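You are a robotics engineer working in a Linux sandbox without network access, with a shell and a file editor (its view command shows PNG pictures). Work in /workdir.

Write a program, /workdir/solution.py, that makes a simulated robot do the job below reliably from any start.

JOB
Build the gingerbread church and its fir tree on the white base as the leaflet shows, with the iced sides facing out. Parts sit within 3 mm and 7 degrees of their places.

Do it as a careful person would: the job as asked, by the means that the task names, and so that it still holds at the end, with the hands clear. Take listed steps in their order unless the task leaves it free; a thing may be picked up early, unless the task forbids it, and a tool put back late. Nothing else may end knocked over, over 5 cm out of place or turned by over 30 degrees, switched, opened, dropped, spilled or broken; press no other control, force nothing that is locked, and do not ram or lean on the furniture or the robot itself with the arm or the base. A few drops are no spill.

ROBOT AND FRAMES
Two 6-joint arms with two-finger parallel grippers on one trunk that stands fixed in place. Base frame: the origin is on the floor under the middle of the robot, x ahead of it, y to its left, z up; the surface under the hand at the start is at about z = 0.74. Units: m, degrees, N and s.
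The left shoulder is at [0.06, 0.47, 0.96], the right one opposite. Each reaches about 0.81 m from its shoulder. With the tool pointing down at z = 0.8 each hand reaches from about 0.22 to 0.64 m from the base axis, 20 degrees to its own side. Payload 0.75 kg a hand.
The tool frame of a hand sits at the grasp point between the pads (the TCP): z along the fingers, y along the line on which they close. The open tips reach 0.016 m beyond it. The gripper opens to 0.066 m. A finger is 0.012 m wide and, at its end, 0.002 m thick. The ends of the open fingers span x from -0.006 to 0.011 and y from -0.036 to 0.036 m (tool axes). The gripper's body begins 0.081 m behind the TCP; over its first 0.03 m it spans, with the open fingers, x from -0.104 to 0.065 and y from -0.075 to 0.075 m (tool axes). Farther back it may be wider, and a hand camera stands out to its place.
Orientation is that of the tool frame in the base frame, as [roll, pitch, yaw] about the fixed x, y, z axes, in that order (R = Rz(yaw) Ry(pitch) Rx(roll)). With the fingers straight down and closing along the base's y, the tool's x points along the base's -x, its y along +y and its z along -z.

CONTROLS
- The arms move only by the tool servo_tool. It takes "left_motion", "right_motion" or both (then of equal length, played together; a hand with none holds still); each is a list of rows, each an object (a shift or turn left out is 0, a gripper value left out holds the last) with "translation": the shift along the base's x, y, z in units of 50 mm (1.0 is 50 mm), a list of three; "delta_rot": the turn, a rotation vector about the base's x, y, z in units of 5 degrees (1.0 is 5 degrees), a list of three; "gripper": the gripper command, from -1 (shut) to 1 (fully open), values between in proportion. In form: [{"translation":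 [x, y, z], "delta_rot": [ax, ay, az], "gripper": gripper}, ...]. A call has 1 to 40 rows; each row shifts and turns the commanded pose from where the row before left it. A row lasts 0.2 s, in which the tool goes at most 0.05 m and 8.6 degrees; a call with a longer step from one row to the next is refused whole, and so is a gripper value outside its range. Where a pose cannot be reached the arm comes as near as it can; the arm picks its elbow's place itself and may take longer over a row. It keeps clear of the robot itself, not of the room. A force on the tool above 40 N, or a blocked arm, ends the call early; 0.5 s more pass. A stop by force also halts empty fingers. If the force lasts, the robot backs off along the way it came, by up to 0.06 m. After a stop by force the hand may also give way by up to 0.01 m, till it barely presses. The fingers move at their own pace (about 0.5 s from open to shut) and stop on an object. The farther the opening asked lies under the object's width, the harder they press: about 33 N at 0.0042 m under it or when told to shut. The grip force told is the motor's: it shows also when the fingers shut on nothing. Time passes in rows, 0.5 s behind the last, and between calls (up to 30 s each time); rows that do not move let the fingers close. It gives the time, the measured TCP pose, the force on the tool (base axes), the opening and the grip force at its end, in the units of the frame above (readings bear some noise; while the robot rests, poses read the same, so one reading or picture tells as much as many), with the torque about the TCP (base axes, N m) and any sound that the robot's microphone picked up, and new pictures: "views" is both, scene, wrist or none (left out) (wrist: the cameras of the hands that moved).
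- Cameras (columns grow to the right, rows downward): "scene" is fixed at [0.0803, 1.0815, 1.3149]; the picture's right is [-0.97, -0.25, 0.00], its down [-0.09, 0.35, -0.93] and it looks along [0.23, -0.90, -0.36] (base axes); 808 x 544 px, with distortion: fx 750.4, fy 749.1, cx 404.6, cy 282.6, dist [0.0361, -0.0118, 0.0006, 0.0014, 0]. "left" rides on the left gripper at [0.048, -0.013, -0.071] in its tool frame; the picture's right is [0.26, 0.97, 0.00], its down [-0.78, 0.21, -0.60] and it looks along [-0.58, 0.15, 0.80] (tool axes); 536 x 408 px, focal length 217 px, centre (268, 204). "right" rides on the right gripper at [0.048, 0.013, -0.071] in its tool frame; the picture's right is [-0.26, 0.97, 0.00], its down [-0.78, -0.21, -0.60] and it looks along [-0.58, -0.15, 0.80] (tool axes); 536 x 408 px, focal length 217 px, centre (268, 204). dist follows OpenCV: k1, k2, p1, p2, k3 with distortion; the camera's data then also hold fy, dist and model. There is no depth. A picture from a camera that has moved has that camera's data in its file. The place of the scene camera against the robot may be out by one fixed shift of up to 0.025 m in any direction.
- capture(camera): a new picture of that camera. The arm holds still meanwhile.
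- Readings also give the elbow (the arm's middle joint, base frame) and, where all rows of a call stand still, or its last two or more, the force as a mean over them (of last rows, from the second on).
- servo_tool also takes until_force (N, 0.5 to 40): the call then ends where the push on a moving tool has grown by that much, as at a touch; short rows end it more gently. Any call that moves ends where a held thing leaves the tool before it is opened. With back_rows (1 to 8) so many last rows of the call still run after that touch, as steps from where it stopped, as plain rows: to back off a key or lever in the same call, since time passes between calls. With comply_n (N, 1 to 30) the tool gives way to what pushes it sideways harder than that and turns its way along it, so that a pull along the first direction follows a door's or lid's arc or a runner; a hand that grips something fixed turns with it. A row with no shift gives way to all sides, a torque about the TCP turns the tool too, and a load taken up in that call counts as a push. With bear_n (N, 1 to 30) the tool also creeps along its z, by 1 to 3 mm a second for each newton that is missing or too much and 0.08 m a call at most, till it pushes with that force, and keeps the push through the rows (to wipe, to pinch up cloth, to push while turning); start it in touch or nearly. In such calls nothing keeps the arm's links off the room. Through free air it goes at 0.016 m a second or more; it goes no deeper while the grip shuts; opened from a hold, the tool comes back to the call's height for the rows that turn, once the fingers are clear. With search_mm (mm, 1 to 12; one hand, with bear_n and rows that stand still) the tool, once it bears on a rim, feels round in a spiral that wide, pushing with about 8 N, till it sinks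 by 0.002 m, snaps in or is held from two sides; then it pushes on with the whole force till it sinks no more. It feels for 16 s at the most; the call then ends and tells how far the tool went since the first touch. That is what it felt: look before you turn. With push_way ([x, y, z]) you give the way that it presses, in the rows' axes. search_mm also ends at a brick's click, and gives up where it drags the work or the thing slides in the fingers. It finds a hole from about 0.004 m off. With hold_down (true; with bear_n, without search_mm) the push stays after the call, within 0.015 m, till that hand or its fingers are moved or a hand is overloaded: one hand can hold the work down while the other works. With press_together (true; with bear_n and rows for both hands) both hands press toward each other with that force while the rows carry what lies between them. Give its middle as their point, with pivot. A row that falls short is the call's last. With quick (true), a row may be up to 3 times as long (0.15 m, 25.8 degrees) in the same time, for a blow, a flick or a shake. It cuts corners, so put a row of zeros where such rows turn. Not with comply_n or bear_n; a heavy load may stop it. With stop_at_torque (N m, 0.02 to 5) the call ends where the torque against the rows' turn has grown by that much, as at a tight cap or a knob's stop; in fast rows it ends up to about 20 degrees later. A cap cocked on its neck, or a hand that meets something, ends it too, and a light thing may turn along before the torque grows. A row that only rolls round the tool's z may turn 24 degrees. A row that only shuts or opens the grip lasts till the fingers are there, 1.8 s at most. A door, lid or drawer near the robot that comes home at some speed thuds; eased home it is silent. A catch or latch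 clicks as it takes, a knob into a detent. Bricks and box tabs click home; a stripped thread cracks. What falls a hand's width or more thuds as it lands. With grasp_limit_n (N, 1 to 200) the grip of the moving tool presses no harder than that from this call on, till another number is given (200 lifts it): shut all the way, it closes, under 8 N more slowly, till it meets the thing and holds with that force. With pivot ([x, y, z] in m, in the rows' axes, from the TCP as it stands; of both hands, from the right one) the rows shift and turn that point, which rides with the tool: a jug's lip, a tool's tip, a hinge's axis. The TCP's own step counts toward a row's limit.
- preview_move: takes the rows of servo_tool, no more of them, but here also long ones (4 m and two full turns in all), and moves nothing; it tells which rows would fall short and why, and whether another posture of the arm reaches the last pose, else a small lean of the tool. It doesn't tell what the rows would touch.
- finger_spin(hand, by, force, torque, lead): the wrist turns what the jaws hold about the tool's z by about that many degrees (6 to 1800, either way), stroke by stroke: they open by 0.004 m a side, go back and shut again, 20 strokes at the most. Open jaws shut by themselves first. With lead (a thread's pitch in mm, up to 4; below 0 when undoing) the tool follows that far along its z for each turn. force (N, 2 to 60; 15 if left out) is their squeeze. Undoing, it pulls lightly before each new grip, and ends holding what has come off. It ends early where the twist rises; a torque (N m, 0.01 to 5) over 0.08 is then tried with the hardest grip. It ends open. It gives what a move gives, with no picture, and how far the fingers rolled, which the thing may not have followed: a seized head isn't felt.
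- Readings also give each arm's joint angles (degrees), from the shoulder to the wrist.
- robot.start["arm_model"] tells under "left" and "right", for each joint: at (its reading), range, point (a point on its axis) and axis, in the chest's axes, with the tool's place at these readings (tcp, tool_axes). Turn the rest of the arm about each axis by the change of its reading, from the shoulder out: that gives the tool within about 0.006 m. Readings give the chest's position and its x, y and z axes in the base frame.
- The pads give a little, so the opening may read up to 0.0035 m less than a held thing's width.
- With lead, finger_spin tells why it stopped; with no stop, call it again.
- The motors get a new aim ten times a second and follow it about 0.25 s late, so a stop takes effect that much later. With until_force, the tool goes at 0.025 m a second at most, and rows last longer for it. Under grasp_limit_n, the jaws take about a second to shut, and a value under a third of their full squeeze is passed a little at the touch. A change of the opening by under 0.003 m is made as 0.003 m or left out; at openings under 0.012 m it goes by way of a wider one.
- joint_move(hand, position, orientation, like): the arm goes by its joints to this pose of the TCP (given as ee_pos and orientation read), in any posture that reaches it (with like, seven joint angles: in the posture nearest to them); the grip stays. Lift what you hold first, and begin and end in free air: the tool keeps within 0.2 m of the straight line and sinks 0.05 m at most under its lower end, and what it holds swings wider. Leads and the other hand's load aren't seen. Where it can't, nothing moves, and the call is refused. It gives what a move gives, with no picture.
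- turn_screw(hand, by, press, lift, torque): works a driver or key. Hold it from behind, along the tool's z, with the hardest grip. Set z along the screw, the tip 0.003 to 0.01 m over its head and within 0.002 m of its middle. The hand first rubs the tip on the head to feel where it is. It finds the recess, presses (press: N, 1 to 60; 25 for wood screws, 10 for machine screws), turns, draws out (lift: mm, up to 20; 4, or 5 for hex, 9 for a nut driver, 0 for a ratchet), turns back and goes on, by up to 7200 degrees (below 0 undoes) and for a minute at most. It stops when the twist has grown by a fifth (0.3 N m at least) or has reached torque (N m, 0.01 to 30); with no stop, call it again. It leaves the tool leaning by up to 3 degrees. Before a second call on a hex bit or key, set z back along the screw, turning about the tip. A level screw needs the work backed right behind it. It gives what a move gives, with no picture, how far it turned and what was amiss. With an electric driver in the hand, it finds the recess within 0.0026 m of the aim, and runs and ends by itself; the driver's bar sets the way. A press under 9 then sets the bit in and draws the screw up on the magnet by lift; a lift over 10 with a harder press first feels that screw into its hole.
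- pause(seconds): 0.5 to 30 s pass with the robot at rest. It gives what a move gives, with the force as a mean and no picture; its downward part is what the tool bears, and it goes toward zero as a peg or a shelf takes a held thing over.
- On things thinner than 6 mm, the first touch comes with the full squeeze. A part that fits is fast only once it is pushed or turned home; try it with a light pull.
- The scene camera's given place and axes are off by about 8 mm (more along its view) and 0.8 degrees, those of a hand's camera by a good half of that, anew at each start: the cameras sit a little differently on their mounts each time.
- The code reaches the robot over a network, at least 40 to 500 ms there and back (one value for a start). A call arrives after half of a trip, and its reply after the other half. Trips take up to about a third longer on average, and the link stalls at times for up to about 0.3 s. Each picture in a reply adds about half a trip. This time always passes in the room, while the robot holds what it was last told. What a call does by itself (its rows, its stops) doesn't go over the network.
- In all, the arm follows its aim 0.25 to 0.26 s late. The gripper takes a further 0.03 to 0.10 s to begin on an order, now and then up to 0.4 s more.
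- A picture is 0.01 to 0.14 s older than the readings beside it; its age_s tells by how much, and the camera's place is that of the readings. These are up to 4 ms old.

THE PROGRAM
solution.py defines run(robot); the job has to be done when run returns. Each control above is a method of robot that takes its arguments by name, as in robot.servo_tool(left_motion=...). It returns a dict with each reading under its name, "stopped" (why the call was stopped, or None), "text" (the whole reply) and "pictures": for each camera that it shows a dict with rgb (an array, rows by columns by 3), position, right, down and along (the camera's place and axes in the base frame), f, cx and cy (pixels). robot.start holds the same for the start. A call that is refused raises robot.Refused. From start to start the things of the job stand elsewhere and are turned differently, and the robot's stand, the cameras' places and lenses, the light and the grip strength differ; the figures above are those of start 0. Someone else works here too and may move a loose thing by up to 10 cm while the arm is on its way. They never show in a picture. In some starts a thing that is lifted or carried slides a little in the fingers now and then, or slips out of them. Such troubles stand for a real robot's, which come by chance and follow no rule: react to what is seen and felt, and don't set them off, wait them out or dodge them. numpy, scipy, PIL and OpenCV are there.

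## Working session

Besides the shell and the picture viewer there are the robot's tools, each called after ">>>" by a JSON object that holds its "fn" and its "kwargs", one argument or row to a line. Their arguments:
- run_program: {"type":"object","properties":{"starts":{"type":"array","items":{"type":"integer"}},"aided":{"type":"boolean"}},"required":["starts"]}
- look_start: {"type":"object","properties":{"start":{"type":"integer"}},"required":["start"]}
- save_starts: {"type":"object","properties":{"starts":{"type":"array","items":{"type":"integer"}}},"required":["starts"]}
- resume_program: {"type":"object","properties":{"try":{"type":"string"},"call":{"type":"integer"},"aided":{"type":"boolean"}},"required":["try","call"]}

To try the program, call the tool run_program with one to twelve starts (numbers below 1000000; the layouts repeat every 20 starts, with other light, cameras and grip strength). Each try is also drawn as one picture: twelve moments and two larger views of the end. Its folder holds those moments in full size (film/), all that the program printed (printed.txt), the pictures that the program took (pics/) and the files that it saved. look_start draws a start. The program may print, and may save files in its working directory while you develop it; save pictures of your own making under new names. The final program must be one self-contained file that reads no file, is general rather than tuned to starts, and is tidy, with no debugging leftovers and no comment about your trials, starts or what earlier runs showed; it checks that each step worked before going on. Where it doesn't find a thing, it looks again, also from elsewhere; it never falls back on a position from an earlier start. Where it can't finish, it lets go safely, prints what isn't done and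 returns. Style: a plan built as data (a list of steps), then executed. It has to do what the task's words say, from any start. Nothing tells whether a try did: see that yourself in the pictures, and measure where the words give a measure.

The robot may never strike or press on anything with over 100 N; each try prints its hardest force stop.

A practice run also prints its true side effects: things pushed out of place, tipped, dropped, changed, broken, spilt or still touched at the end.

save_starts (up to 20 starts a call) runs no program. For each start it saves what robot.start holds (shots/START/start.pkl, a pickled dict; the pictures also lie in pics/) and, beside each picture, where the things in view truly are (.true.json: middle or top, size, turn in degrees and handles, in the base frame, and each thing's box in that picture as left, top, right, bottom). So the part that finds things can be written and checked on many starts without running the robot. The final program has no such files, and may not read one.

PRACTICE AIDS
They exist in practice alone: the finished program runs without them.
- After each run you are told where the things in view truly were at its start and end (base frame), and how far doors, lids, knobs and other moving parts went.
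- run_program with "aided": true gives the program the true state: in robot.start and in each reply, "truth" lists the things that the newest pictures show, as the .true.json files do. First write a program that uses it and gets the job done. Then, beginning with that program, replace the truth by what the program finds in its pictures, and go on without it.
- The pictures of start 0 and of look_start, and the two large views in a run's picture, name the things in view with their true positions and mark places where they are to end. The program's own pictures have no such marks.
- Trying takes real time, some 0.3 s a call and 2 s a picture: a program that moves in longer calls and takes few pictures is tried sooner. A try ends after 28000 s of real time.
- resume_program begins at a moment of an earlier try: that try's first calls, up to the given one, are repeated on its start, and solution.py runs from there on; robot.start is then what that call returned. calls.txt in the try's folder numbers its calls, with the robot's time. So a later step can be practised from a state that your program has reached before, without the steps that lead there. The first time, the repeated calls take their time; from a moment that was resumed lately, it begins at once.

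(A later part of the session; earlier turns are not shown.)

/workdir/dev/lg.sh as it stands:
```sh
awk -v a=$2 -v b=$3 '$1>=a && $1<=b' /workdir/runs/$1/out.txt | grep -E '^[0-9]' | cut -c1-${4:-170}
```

```bash
cd /workdir && for r in 020_start25 020_start40; do echo $r; awk '$1>25' runs/$r/out.txt | grep -E "^[0-9]+ (seen [a-z]|TROUBLE|EVENT|PLACED)" | cut -c1-135 | awk '{ if ($2=="seen") { m=0; for(i=NF;i>NF-8;i-=2) if ($i+0>m && $i+0<=1 && $i !~ /]/) m=$i+0; if (m>0.4) print } else print substr($0,1,70)}'; done
```

```text
020_start25
26 seen gable wall [ 520.9 -331.6  758.7] [ 0.2 -1.   0.1] 311 0.49 94 0.46
28 seen gable wall [ 520.8 -331.6  758.8] [ 0.2 -1.   0.1] 657 0.54 148 0.46
30 seen gable wall [ 520.9 -331.5  758.8] [ 0.2 -1.   0.1] 626 0.53 139 0.45
30 TROUBLE the gable wall is nowhere to be seen
30 EVENT skip 0
31 TROUBLE the right hand cannot reach there
38 EVENT drop gable wall [ 582.6 -215.3  777.9]
38 TROUBLE the gable wall was dropped
42 seen gable wall [ 584.  -215.9  748.1] [-0. -0.  1.] 510 0.75 150 0.51
59 PLACED gable wall [0.03 0.22 -0.31 | 0.36 -0.84 0.32] 0.80 0.97
66 EVENT drop long wall [ 528.2 -201.8  904.2]
66 TROUBLE the long wall was dropped
70 seen long wall [ 494.2 -231.3  747.8] [-0. -0.  1.] 259 0.72 112 0.77
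104 PLACED long wall [-0.08 0.79 -0.21 | 0.61 -0.17 0.22] 0.51 0.67
105 TROUBLE the long wall is not where it was
107 seen long wall [ 571.1 -285.   765.8] [ 0.1 -1.   0. ] 616 0.62 26 0.39 -47 0.28 -506 0.10
114 EVENT drop long wall [ 531.  -279.4  877.2]
114 TROUBLE the long wall was dropped
118 seen long wall [ 567.1 -268.3  762. ] [ 0.2 -1.   0. ] 545 0.53 168 0.52 -41 0.30 -556 0.16
118 seen long wall [ 495.  -372.4  747.7] [-0. -0.  1.] 39 0.41 -217 0.16
118 seen long wall [ 495.1 -372.2  747.7] [-0. -0.  1.] 39 0.41 -213 0.17
120 seen long wall [ 495.3 -372.5  747.7] [-0. -0.  1.] 121 0.43 -400 0.18
120 seen long wall [ 495.2 -372.3  747.7] [-0. -0.  1.] 125 0.44 -405 0.18
120 seen long wall [ 495.3 -372.5  747.7] [-0. -0.  1.] 119 0.43 -399 0.18
122 TROUBLE the long wall is nowhere to be seen
122 EVENT skip 3
128 EVENT drop narrow tower wall [485.4 343.6 926. ]
128 TROUBLE the narrow tower wall was dropped
132 seen narrow tower wall [485.2 350.1 764.1] [-0.1  1.  -0.1] 290 0.87 -323 0.17 -482 0.11 147 0.57
132 TROUBLE the narrow tower wall cannot be brought to its place by ei
134 seen narrow tower wall [485.  350.  764.9] [-0.1  1.  -0.1] 333 0.87 -400 0.15 -512 0.10 180 0.61
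134 TROUBLE the narrow tower wall cannot be brought to its place by ei
136 seen narrow tower wall [484.9 350.2 764. ] [-0.1  1.  -0.1] 323 0.86 -422 0.13 -442 0.14 179 0.61
136 TROUBLE the narrow tower wall cannot be brought to its place by ei
136 EVENT skip 4
136 TROUBLE the narrow tower wall cannot be brought to its place by ei
138 seen narrow tower wall [484.9 350.  764.6] [-0.1  1.  -0.1] 332 0.87 -309 0.19
138 TROUBLE the narrow tower wall cannot be brought to its place by ei
140 seen narrow tower wall [484.8 350.  764.4] [-0.1  1.  -0.1] 324 0.85 -389 0.15 -469 0.12 185 0.62
140 TROUBLE the narrow tower wall cannot be brought to its place by ei
142 seen narrow tower wall [484.9 350.  764.3] [-0.1  1.  -0.1] 329 0.86 -421 0.14 -500 0.11 187 0.62
142 TROUBLE the narrow tower wall cannot be brought to its place by ei
142 EVENT skip 5
148 EVENT drop wide tower wall [456.  395.9 860.8]
148 TROUBLE the wide tower wall was dropped
152 seen wide tower wall [450.9 409.7 757.8] [0.3 1.  0. ] 379 0.88 -212 0.24 -517 0.10 249 0.69
200 PLACED wide tower wall [0.92 0.31 -0.29 | 0.21 -0.14 0.38] 0.82 0.
208 EVENT drop wide tower wall [520.1 142.2 799.3]
208 TROUBLE the wide tower wall was dropped
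212 seen wide tower wall [569.  204.7 761.6] [-0. -1.  0.] 467 0.62 30 0.39 -15 0.33 -78 0.31
241 PLACED wide tower wall [0.67 -0.05 -0.65 | 0.16 -0.30 0.11] 0.77 0
248 EVENT drop roof [385.1  56.5 877.3]
248 TROUBLE the roof was dropped
253 seen roof [377.9  72.2 747.7] [-0. -0.  1.] 2087 0.93 2094 0.93 398 0.84 398 0.84
291 PLACED roof [-0.16 1.75 1.71 | 0.15 -0.05 -0.08] 2.43 0.18
291 TROUBLE the roof is not where it was
298 TROUBLE the roof is nowhere to be seen
298 EVENT skip 8
305 EVENT drop roof [441.3 -81.8 879.5]
305 TROUBLE the roof was dropped
309 seen roof [412.7 -96.9 759.1] [-0.  -0.3  0.9] 2163 0.86 2152 0.86 185 0.60 185 0.60
330 PLACED roof [0.43 1.98 1.71 | 0.10 -0.08 -0.07] 2.63 0.15
330 TROUBLE the roof is not where it was
332 seen roof [491.8 -53.9 798.3] [ 0.5 -0.   0.9] 2318 0.87 2361 0.88 -122 0.24 -122 0.24
350 PLACED roof [0.02 -1.45 1.38 | 0.21 -0.07 -0.23] 2.03 0.31
350 TROUBLE the roof is not where it was
353 seen roof [495.4 -51.3 791.9] [ 0.5 -0.1  0.9] 672 0.58 1955 0.84 -127 0.22 -127 0.22
375 PLACED roof [0.28 -1.08 1.74 | -0.04 -0.04 -0.10] 2.06 0.11
375 TROUBLE the roof is not where it was
375 EVENT skip 9
384 EVENT drop peppermint stick [ 366.6 -300.6  804.6]
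384 TROUBLE the peppermint stick was dropped
388 seen peppermint stick [290.6 -18.2 816.5] [ 0.7 -0.5  0.4] 93 0.67 92 0.67 92 0.67 92 0.67
403 TROUBLE the peppermint stick was not between the fingers
407 seen peppermint stick [275.6 -26.5 816.7] [ 0.7 -0.6  0.4] -56 0.18 -87 0.14
409 seen peppermint stick [257.7 -31.3 751.2] [-0.   0.6  0.8] 198 0.76 197 0.75 197 0.75 197 0.75
409 TROUBLE the peppermint stick cannot be brought to its place by eit
411 seen peppermint stick [256.1 -30.  750.5] [-0.   0.6  0.8] 171 0.74 172 0.75
411 TROUBLE the peppermint stick cannot be brought to its place by eit
411 EVENT skip 10
417 EVENT drop tower lid [ 396.6 -180.   788.7]
417 TROUBLE the tower lid was dropped
421 seen tower lid [ 407.6 -224.8  746.4] [-0.  0.  1.] 378 0.77 375 0.76
456 PLACED tower lid [0.85 4.35 0.48 | 0.31 -0.20 -0.21] 4.42 0.42
462 EVENT drop fir tree foot [386.1 238.8 788.3]
462 TROUBLE the fir tree foot was dropped
466 seen fir tree foot [372.1 256.3 747. ] [0. 0. 1.] 95 0.60 93 0.60
487 PLACED fir tree foot [-0.09 0.71 0.15 | 0.52 -0.26 0.06] 0.54 0.58
495 EVENT drop spire foot [487.7 154.5 837.6]
495 TROUBLE the spire foot was dropped
499 seen spire foot [490.5 183.3 751. ] [ 0.  1. -0.] 289 0.74 283 0.73 -236 0.02 -236 0.02
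499 TROUBLE the spire foot cannot be brought to its place by either ar
501 seen spire foot [490.4 183.5 751.2] [ 0.  1. -0.] 337 0.74 338 0.74
501 TROUBLE the spire foot cannot be brought to its place by either ar
503 seen spire foot [490.6 183.5 750.5] [-0. -1. -0.] 335 0.74 340 0.74 -261 0.02 -261 0.02
503 TROUBLE the spire foot cannot be brought to its place by either ar
503 EVENT skip 13
508 EVENT drop fir tree top [444.3 221.7 823.5]
508 TROUBLE the fir tree top was dropped
512 seen fir tree top [443.3 242.1 746.8] [ 0. -0.  1.] 168 0.76 178 0.78 -96 0.14 -96 0.14
530 PLACED fir tree top [0.64 0.50 -0.23 | -0.06 -0.58 0.39] 0.64 0.70
530 TROUBLE the spire top cannot be brought to its place by either arm
532 seen spire top [474.8 298.4 746.3] [0. 0. 1.] 240 0.78 244 0.78
532 TROUBLE the spire top cannot be brought to its place by either arm
534 seen spire top [474.8 298.4 746.3] [0. 0. 1.] 239 0.77 238 0.77
534 TROUBLE the spire top cannot be brought to its place by either arm
536 seen spire top [474.8 298.4 746.2] [0. 0. 1.] 230 0.75 230 0.75
536 TROUBLE the spire top cannot be brought to its place by either arm
536 EVENT skip 15
020_start40
33 EVENT drop gable wall [ 494.6 -228.3  789.6]
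33 TROUBLE the gable wall was dropped
37 seen gable wall [ 500.  -241.7  771.1] [ 0.2  1.  -0. ] 500 0.82 -602 0.15 -907 0.00 -306 0.01
37 TROUBLE the gable wall cannot be brought to its place by either arm
39 seen gable wall [ 499.9 -241.6  771.2] [ 0.2  1.  -0. ] 513 0.83 -677 0.12 -867 0.00 -298 0.01
39 TROUBLE the gable wall cannot be brought to its place by either arm
41 seen gable wall [ 499.9 -241.7  769.9] [ 0.2  1.  -0. ] 509 0.83 -503 0.18
41 TROUBLE the gable wall cannot be brought to its place by either arm
41 EVENT skip 1
47 EVENT drop long wall [ 413.1 -227.6  810.2]
47 TROUBLE the long wall was dropped
51 seen long wall [ 406.8 -238.1  768.7] [-0.1 -1.   0.1] 1133 0.81 66 0.46 62 0.44 -389 0.20
132 PLACED long wall [-0.57 -0.14 -0.12 | 0.02 -0.15 0.15] 0.68 0.21
138 EVENT drop long wall [ 459.5 -358.8  797.3]
138 TROUBLE the long wall was dropped
142 seen long wall [ 449.1 -397.2  843.2] [ 0.  0. -1.] 175 0.53 -169 0.14 41 0.41 527 0.85
166 PLACED long wall [-0.38 -0.24 -0.32 | -0.47 -0.05 -0.28] 0.52 0.55
174 EVENT drop narrow tower wall [495.2 198.5 939.8]
174 TROUBLE the narrow tower wall was dropped
178 seen narrow tower wall [528.7 255.8 750. ] [0. 0. 1.] 347 0.69 225 0.65
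199 PLACED narrow tower wall [-0.68 0.17 -0.10 | -0.00 0.03 -0.48] 0.6
200 TROUBLE the narrow tower wall is not where it was
202 seen narrow tower wall [528.7 169.9 750.1] [-0.  0.  1.] 304 0.76 197 0.60
209 EVENT drop narrow tower wall [487.1  99.  785.9]
209 TROUBLE the narrow tower wall was dropped
213 seen narrow tower wall [503.  133.9 772.4] [ 0.  1. -0.] 145 0.58 -558 0.06 -590 0.04 -14 0.33
231 TROUBLE the left arm was stopped
348 TROUBLE the narrow tower wall does not go into its place
348 EVENT skip 5
364 EVENT drop wide tower wall [332.  391.8 937.2]
364 TROUBLE the wide tower wall was dropped
372 seen wide tower wall [483.8 281.3 764.2] [ 0.  1. -0.] 235 0.61 -906 0.00 -629 0.07 170 0.56
385 TROUBLE the wide tower wall was not between the fingers
388 seen wide tower wall [375.9 347.8 760.6] [-0.6  0.8 -0. ] 24 0.39 -519 0.03 -365 0.13 43 0.42
390 seen wide tower wall [478.1 272.6 759.1] [-0.6  0.8  0. ] 134 0.51 -731 0.06 -847 0.04 51 0.41
392 seen wide tower wall [483.4 279.6 765.5] [ 0.  1. -0.] 161 0.51 -762 0.11
392 TROUBLE the wide tower wall is nowhere to be seen
392 EVENT skip 6
393 TROUBLE the wide tower wall is not where it was
397 seen wide tower wall [477.  272.7 758.2] [-0.6  0.8  0.1] 57 0.50 -143 0.17 -226 0.12 51 0.47
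399 seen wide tower wall [477.3 273.5 756.5] [-0.6  0.8  0.1] 64 0.53 -123 0.19 -220 0.12 62 0.51
399 seen wide tower wall [313.6 299.7 749.7] [0. 0. 1.] 133 0.56 -431 0.09
400 TROUBLE the wide tower wall is not where it was
406 TROUBLE the wide tower wall is nowhere to be seen
406 EVENT skip 7
412 EVENT drop roof [ 386.6 -110.3  891.7]
412 TROUBLE the roof was dropped
416 seen roof [ 374.4 -115.2  792.1] [ 0.6 -0.   0.8] 2740 0.92 2749 0.93 194 0.61 194 0.61
438 PLACED roof [0.92 1.28 1.07 | 0.17 0.06 -0.05] 1.88 0.19
438 TROUBLE the roof is not where it was
443 seen roof [ 463.8 -108.3  768.9] [0. 0. 1.] 2910 0.83 2917 0.83 6 0.36 6 0.36
472 PLACED roof [0.40 -0.42 1.93 | 0.06 0.13 -0.09] 2.03 0.17
472 TROUBLE the roof is not where it was
479 TROUBLE the roof is nowhere to be seen
479 EVENT skip 8
484 TROUBLE the roof slipped out of the fingers
489 seen roof [299.9  39.5 750.6] [ 0. -0.  1.] 2760 0.95 2762 0.95 439 0.88 439 0.88
496 EVENT drop roof [314.  -14.8 855.7]
496 TROUBLE the roof was dropped
501 seen roof [303.4  -2.9 751.4] [ 0. -0.  1.] 2648 0.93 2654 0.93 488 0.84 488 0.84
517 PLACED roof [-0.26 1.20 0.89 | 0.34 0.24 -0.30] 1.45 0.51
517 TROUBLE the roof is not where it was
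520 seen roof [ 429.7 -109.1  820.7] [-0.   0.5  0.8] 2355 0.74 2369 0.75 68 0.39 68 0.39
538 PLACED roof [0.17 -1.20 1.66 | -0.16 -0.01 -0.04] 2.04 0.17
538 TROUBLE the roof is not where it was
538 EVENT skip 9
543 EVENT drop peppermint stick [ 372.2 -208.5  917.5]
543 TROUBLE the peppermint stick was dropped
547 seen peppermint stick [577.  -27.7 791.2] [ 0.4 -0.9 -0. ] -83 0.17 38 0.45 38 0.45 38 0.45
551 TROUBLE the peppermint stick is nowhere to be seen
551 EVENT skip 10
558 EVENT drop tower lid [ 399.8 -229.   953.7]
558 TROUBLE the tower lid was dropped
564 seen tower lid [ 419.5 -255.8  760. ] [0.  0.5 0.9] 839 0.86 839 0.86 -477 0.02 -477 0.02
564 TROUBLE the tower lid cannot be brought to its place by either arm
566 seen tower lid [ 419.4 -255.8  760.4] [0.  0.5 0.9] 384 0.85 387 0.85
566 TROUBLE the tower lid cannot be brought to its place by either arm
568 seen tower lid [ 419.4 -255.7  760.2] [-0.  -0.5  0.9] 403 0.86 401 0.86
568 TROUBLE the tower lid cannot be brought to its place by either arm
568 EVENT skip 11
575 EVENT drop fir tree foot [330.2 224.5 835.6]
575 TROUBLE the fir tree foot was dropped
579 seen fir tree foot [313.8 321.6 749.9] [-0. -0.  1.] 37 0.56 3 0.38
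582 TROUBLE the left arm was stopped
584 TROUBLE the fir tree foot is not where it was
586 seen fir tree foot [313.6 316.5 749.9] [-0. -0.  1.] 136 0.67 159 0.71
606 PLACED fir tree foot [-2.07 -1.89 0.64 | -1.52 -1.06 0.77] 2.90 2.
611 EVENT drop spire foot [405.4 123.7 815.5]
611 TROUBLE the spire foot was dropped
617 seen spire foot [423.5 243.7 750.2] [-0. -0.  1.] 31 0.49 49 0.54
619 seen spire foot [423.4 243.8 750.1] [-0. -0.  1.] 67 0.55 85 0.61
647 PLACED spire foot [0.66 1.13 -0.28 | 0.13 -0.26 -0.11] 1.22 0.31
647 TROUBLE the spire foot is not where it was
649 seen spire foot [ 416.7 -254.6  766.9] [ 0.5 -0.   0.9] -124 0.02 -121 0.02
651 seen spire foot [ 416.5 -254.9  766.9] [ 0.5 -0.   0.9] -315 0.02 -324 0.01
654 seen spire foot [ 416.6 -255.   766.9] [ 0.5 -0.   0.9] -316 0.02 -329 0.01
654 TROUBLE the spire foot is nowhere to be seen
654 EVENT skip 13
655 TROUBLE the fir tree top is not where it was
661 seen fir tree top [421.   79.1 781.1] [-0.1  0.9 -0.4] 201 0.54 192 0.53 -370 0.00 -370 0.00
661 TROUBLE the fir tree top is nowhere to be seen
661 EVENT skip 14
```

```bash
cd /workdir && bash dev/lg.sh 020_start25 384 389; bash dev/lg.sh 020_start40 543 551; cat dev/v.py | head -40; for r in runs/01[89]_* runs/020_*; do grep -E "^[0-9]+ seen [a-z]" $r/out.txt | awk '{m=-999;s=0; for(i=NF;i>NF-8;i-=2) if ($i !~ /]/ && $(i-1) !~ /[].]/ && $(i-1)+0>m) {m=$(i-1)+0; s=$i+0}; if (m>150 && s<0.56) print}' | cut -c1-130; done
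```

```text
384 EVENT drop peppermint stick [ 366.6 -300.6  804.6]
384 TROUBLE the peppermint stick was dropped
386 #196 r t1366/2622 peppermint stick 580 0.02 7534 0.87 | 0.33 0.30 0.27
387 #197 r t1369/2627 tower lid 444 0.76 2796 0.99 | 0.51 0.48
388 #198 r t1372/2631 tower lid 519 0.84 4092 0.99 | 0.60
388 seen peppermint stick [290.6 -18.2 816.5] [ 0.7 -0.5  0.4] 93 0.67 92 0.67 92 0.67 92 0.67
388 transfer 2.9 peppermint stick right [0. 0. 3.] t40
389 #199 r t1382/2649 peppermint stick 409 0.00 4563 1.00 | 0.43 0.39 0.00 0.00 0.00 0.02
543 EVENT drop peppermint stick [ 372.2 -208.5  917.5]
543 TROUBLE the peppermint stick was dropped
545 #233 r t1847/3782 peppermint stick 404 0.27 6591 0.99 | 0.24 0.21 0.17
546 #234 r t1850/3788 narrow tower wall 568 0.20 2734 0.84 | 0.47 0.44
547 #235 r t1853/3794 roof 2376 0.03 13741 0.68 | 0.21 0.17 0.12
547 seen peppermint stick [577.  -27.7 791.2] [ 0.4 -0.9 -0. ] -83 0.17 38 0.45 38 0.45 38 0.45
547 seen peppermint stick [ 334.9 -154.9  764.3] [-0. -0.  1.] -13 0.32 -11 0.33
547 seen peppermint stick [ 334.9 -154.9  764.3] [-0. -0.  1.] -14 0.32 -12 0.33
547 seen peppermint stick [ 334.9 -154.9  764.3] [-0. -0.  1.] -12 0.33 -15 0.32
547 seen peppermint stick [ 334.4 -176.8  764.4] [-0. -0.  1.] -36 0.28 -37 0.28
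547 seen peppermint stick [ 335.6 -136.3  764.2] [-0. -0.  1.] -49 0.25 -47 0.25
547 seen peppermint stick [240.8 -49.7 764. ] [-0. -0.  1.] -15 0.29 -17 0.28
547 seen peppermint stick [ 334.  -197.1  764.4] [-0. -0.  1.] -56 0.23 -58 0.23
547 seen peppermint stick [240.9 -45.9 764. ] [-0. -0.  1.] -20 0.27 -14 0.29
547 seen peppermint stick [240.5   5.4 763.9] [-0. -0.  1.] -21 0.26 -18 0.27
547 seen peppermint stick [240.5  13.1 763.9] [-0. -0.  1.] -21 0.25 -22 0.25
547 seen peppermint stick [240.5  38.5 763.8] [-0. -0.  1.] -24 0.24 -24 0.23
547 seen peppermint stick [240.9  60.3 763.7] [-0. -0.  1.] -23 0.23 -22 0.24
547 seen peppermint stick [ 239.9 -242.   764.6] [-0. -0.  1.] -244 0.10 -270 0.08
547 seen peppermint stick [240.4 101.7 763.6] [-0. -0.  1.] -41 0.17 -37 0.18
547 seen peppermint stick [240.5 117.6 763.5] [-0. -0.  1.] -41 0.16 -41 0.17
548 #236 r t1868/3821 narrow tower wall 260 0.35 1664 0.97 | 0.60
549 #237 r t1870/3826 roof 1629 0.03 7543 0.64 | 0.44 0.38
549 seen peppermint stick [583.5 -18.  785.7] [ 0.4 -0.1  0.9] -143 0.11 -89 0.19 -89 0.19 -89 0.19
549 seen peppermint stick [ 335.7 -155.7  764.1] [-0. -0.  1.] -48 0.31 -39 0.31
549 seen peppermint stick [ 335.7 -155.8  764.1] [-0. -0.  1.] -47 0.31 -43 0.31
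549 seen peppermint stick [ 335.7 -155.6  764.1] [-0. -0.  1.] -49 0.31 -42 0.31
549 seen peppermint stick [ 335.2 -177.9  764.3] [-0. -0.  1.] -64 0.29 -61 0.30
549 seen peppermint stick [ 336.1 -141.5  764.1] [-0. -0.  1.] -69 0.28 -52 0.30
549 seen peppermint stick [ 334.7 -196.1  764.3] [-0. -0.  1.] -60 0.30 -54 0.30
549 seen peppermint stick [241.7 -79.1 764.1] [-0. -0.  1.] -39 0.30 -42 0.29
549 seen peppermint stick [ 240.8 -221.9  764.5] [-0. -0.  1.] -76 0.27 -80 0.27
549 seen peppermint stick [ 241.6 -108.4  764.2] [-0. -0.  1.] -30 0.30 -30 0.30
549 seen peppermint stick [241.7 -54.8 764. ] [-0. -0.  1.] -77 0.25 -71 0.26
549 seen peppermint stick [ 240.6 -239.1  764.6] [-0. -0.  1.] -116 0.24 -115 0.24
549 seen peppermint stick [ 241.2 -173.5  764.4] [-0. -0.  1.] -72 0.25 -64 0.26
549 seen peppermint stick [ 241.  -220.2  764.5] [-0. -0.  1.] -76 0.27 -89 0.26
549 seen peppermint stick [241.8 -47.9 764. ] [-0. -0.  1.] -76 0.25 -77 0.25
549 seen peppermint stick [241.6   4.3 763.9] [-0. -0.  1.] -77 0.23 -82 0.23
549 seen peppermint stick [ 241.5 -110.6  764.2] [-0. -0.  1.] -34 0.30 -32 0.30
549 seen peppermint stick [241.6  10.4 763.9] [-0. -0.  1.] -77 0.23 -83 0.23
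549 seen peppermint stick [ 336.4 -119.3  764.1] [-0. -0.  1.] -126 0.21 -107 0.23
549 seen peppermint stick [241.6  30.7 763.8] [-0. -0.  1.] -70 0.23 -76 0.22
549 seen peppermint stick [ 241.1 -168.8  764.4] [-0. -0.  1.] -84 0.23 -78 0.24
549 seen peppermint stick [240.5 101.6 763.6] [-0. -0.  1.] -89 0.16 -89 0.15
549 seen peppermint stick [241.3  64.1 763.7] [-0. -0.  1.] -66 0.22 -65 0.22
549 seen peppermint stick [240.6 116.6 763.6] [-0. -0.  1.] -58 0.19 -59 0.18
549 seen peppermint stick [240.7 131.8 763.5] [-0. -0.  1.] -53 0.19 -55 0.19
549 seen peppermint stick [240.6 154.8 763.4] [-0. -0.  1.] -54 0.16 -56 0.17
549 seen peppermint stick [240.5 197.1 763.3] [-0. -0.  1.] -38 0.15 -38 0.15
549 seen peppermint stick [ 487.8 -328.2  764.8] [-0.  0.  1.] -336 0.05 -295 0.08
549 seen peppermint stick [240.3 198.6 763.3] [-0. -0.  1.] -38 0.15 -41 0.13
549 seen peppermint stick [ 239.9 -242.1  764.6] [-0. -0.  1.] -327 0.06 -306 0.08
549 seen peppermint stick [240.4 218.2 763.3] [-0. -0.  1.] -34 0.14 -58 0.00
549 seen peppermint stick [ 560.5 -404.6  765. ] [-0. -0.  1.] -289 0.03 -174 0.14
550 #238 r t1890/3870 roof 1614 0.03 7512 0.64 | 0.43 0.38
551 #239 r t1895/3879 roof 3118 0.07 19008 0.74 | 0.37 0.32 0.28
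551 seen peppermint stick [587.2 -30.6 775.2] [-0.3 -1.   0. ] -227 0.00 -84 0.20 -84 0.20 -84 0.20
551 seen peppermint stick [ 335.8 -155.9  764.2] [-0. -0.  1.] -83 0.29 -60 0.30
551 seen peppermint stick [ 335.8 -155.9  764.1] [-0. -0.  1.] -65 0.30 -61 0.30
551 seen peppermint stick [ 335.8 -156.   764.2] [-0. -0.  1.] -77 0.29 -60 0.30
551 seen peppermint stick [ 335.2 -178.6  764.3] [-0. -0.  1.] -88 0.29 -83 0.29
551 seen peppermint stick [ 336.2 -140.9  764.2] [-0. -0.  1.] -94 0.27 -83 0.28
551 seen peppermint stick [ 334.7 -196.6  764.3] [-0. -0.  1.] -82 0.28 -72 0.29
551 seen peppermint stick [ 238.3 -321.4  764.8] [-0. -0.  1.] -115 0.24 -110 0.25
551 seen peppermint stick [ 240.4 -282.2  764.7] [-0. -0.  1.] -98 0.25 -149 0.20
551 seen peppermint stick [ 238.3 -318.3  764.8] [-0. -0.  1.] -110 0.25 -106 0.25
551 seen peppermint stick [ 238.4 -253.9  764.6] [-0. -0.  1.] -107 0.26 -200 0.18
551 seen peppermint stick [ 240.7 -223.3  764.5] [-0. -0.  1.] -87 0.26 -102 0.25
551 seen peppermint stick [ 241.3 -130.4  764.3] [-0. -0.  1.] -59 0.27 -41 0.30
551 seen peppermint stick [ 336.7 -119.   764.1] [-0. -0.  1.] -120 0.24 -111 0.25
551 seen peppermint stick [241.3 -79.7 764.1] [-0. -0.  1.] -67 0.27 -72 0.26
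551 seen peppermint stick [ 241.1 -134.6  764.3] [-0. -0.  1.] -71 0.25 -72 0.25
551 seen peppermint stick [241.4 -75.9 764.1] [-0. -0.  1.] -70 0.26 -65 0.28
551 seen peppermint stick [ 240.8 -157.2  764.4] [-0. -0.  1.] -82 0.22 -85 0.22
551 seen peppermint stick [239.6   8.9 763.9] [-0. -0.  1.] -79 0.25 -83 0.25
551 seen peppermint stick [239.8 -23.4 764. ] [-0. -0.  1.] -91 0.25 -92 0.25
551 seen peppermint stick [241.2 -60.3 764.1] [-0. -0.  1.] -85 0.25 -78 0.26
551 seen peppermint stick [239.8  10.3 763.9] [-0. -0.  1.] -87 0.24 -85 0.25
551 seen peppermint stick [ 488.2 -328.   764.8] [-0.  0.  1.] -439 0.02 -320 0.08
551 seen peppermint stick [239.4 117.6 763.6] [-0. -0.  1.] -74 0.22 -74 0.22
551 seen peppermint stick [239.8  65.  763.7] [-0. -0.  1.] -85 0.23 -81 0.23
551 seen peppermint stick [239.3 111.9 763.6] [-0. -0.  1.] -76 0.22 -77 0.22
551 seen peppermint stick [241.3 -81.4 764.1] [-0. -0.  1.] -67 0.27 -66 0.27
551 seen peppermint stick [ 240.9 -174.   764.4] [-0. -0.  1.] -68 0.25 -66 0.25
551 seen peppermint stick [240.4 170.9 763.4] [-0. -0.  1.] -72 0.20 -109 0.11
551 seen peppermint stick [239.5 121.1 763.6] [-0. -0.  1.] -74 0.22 -73 0.22
551 seen peppermint stick [240.4 176.1 763.4] [-0. -0.  1.] -74 0.19 -70 0.19
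551 seen peppermint stick [ 559.7 -407.2  765. ] [-0. -0.  1.] -259 0.03 -265 0.04
551 seen peppermint stick [240.3 197.7 763.3] [-0. -0.  1.] -78 0.16 -78 0.17
551 seen peppermint stick [ 435.  -110.   764.2] [-0.  0.  1.] -14 0.00 -14 0.00
551 seen peppermint stick [232.3 253.5 763.2] [-0. -0.  1.] -34 0.21 -43 0.19
551 TROUBLE the peppermint stick is nowhere to be seen
551 EVENT skip 10
"""v.py RUN [-3] ids: overlays of logged looks"""
from harness import *
def load(run,i): return pickle.load(open(glob.glob(f'/workdir/runs/{run}')[0]+'/L/%03d.pkl'%i,'rb'))
class T:
    def __init__(s,sh,p): s.shape,s.pose=sh,p
if __name__=='__main__':
    a=sys.argv[2:]; three='-3' in a; ims=[]; run=sys.argv[1]
    for i in a:
        if i=='-3': continue
        if '_' in i: run=i; continue
        r=load(run,int(i)); v=r['view']; B=[(s.mesh,p) for s,p in r['things']]
        if three:
            d=Drawing(v.lens,r['cam'],B,3); m=Matches(v.rgb,v.hidden,v.lens,r['cam'],B,2,1,3,6000)
            im=v.rgb.copy(); good=(m.score>.62)&(np.abs(m.miss)<.6); p=np.rint(m.seen).astype(int); im[p[:,1],p[:,0]]=np.where(good[:,None],[0,255,0],np.where((m.score>.62)[:,None],[255,255,0],[255,0,255]))
            ims+=[v.rgb,d.rgb.astype(np.uint8),im]
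        else: ims.append(overlay(v,r['cam'],[T(*t) for t in r['things']]))
    mont(ims,cols=3)
11 seen long wall [ 440.  -249.2  749.5] 209 0.46 3 0.35
22 seen gable wall [ 521.2 -331.5  758.2] [ 0.2 -1.   0.1] 451 0.54 83 0.45 -288 0.00 -837 0.01
26 seen gable wall [ 520.9 -331.6  758.7] [ 0.2 -1.   0.1] 311 0.49 94 0.46
28 seen gable wall [ 520.8 -331.6  758.8] [ 0.2 -1.   0.1] 657 0.54 148 0.46
30 seen gable wall [ 520.9 -331.5  758.8] [ 0.2 -1.   0.1] 626 0.53 139 0.45
118 seen long wall [ 567.1 -268.3  762. ] [ 0.2 -1.   0. ] 545 0.53 168 0.52 -41 0.30 -556 0.16
392 seen wide tower wall [483.4 279.6 765.5] [ 0.  1. -0.] 161 0.51 -762 0.11
661 seen fir tree top [421.   79.1 781.1] [-0.1  0.9 -0.4] 201 0.54 192 0.53 -370 0.00 -370 0.00
```

```bash
cd /workdir/dev && python v.py 020_start25 196 197 198 020_start40 233 234 235 236 237 239
```

```text
(no output)
```

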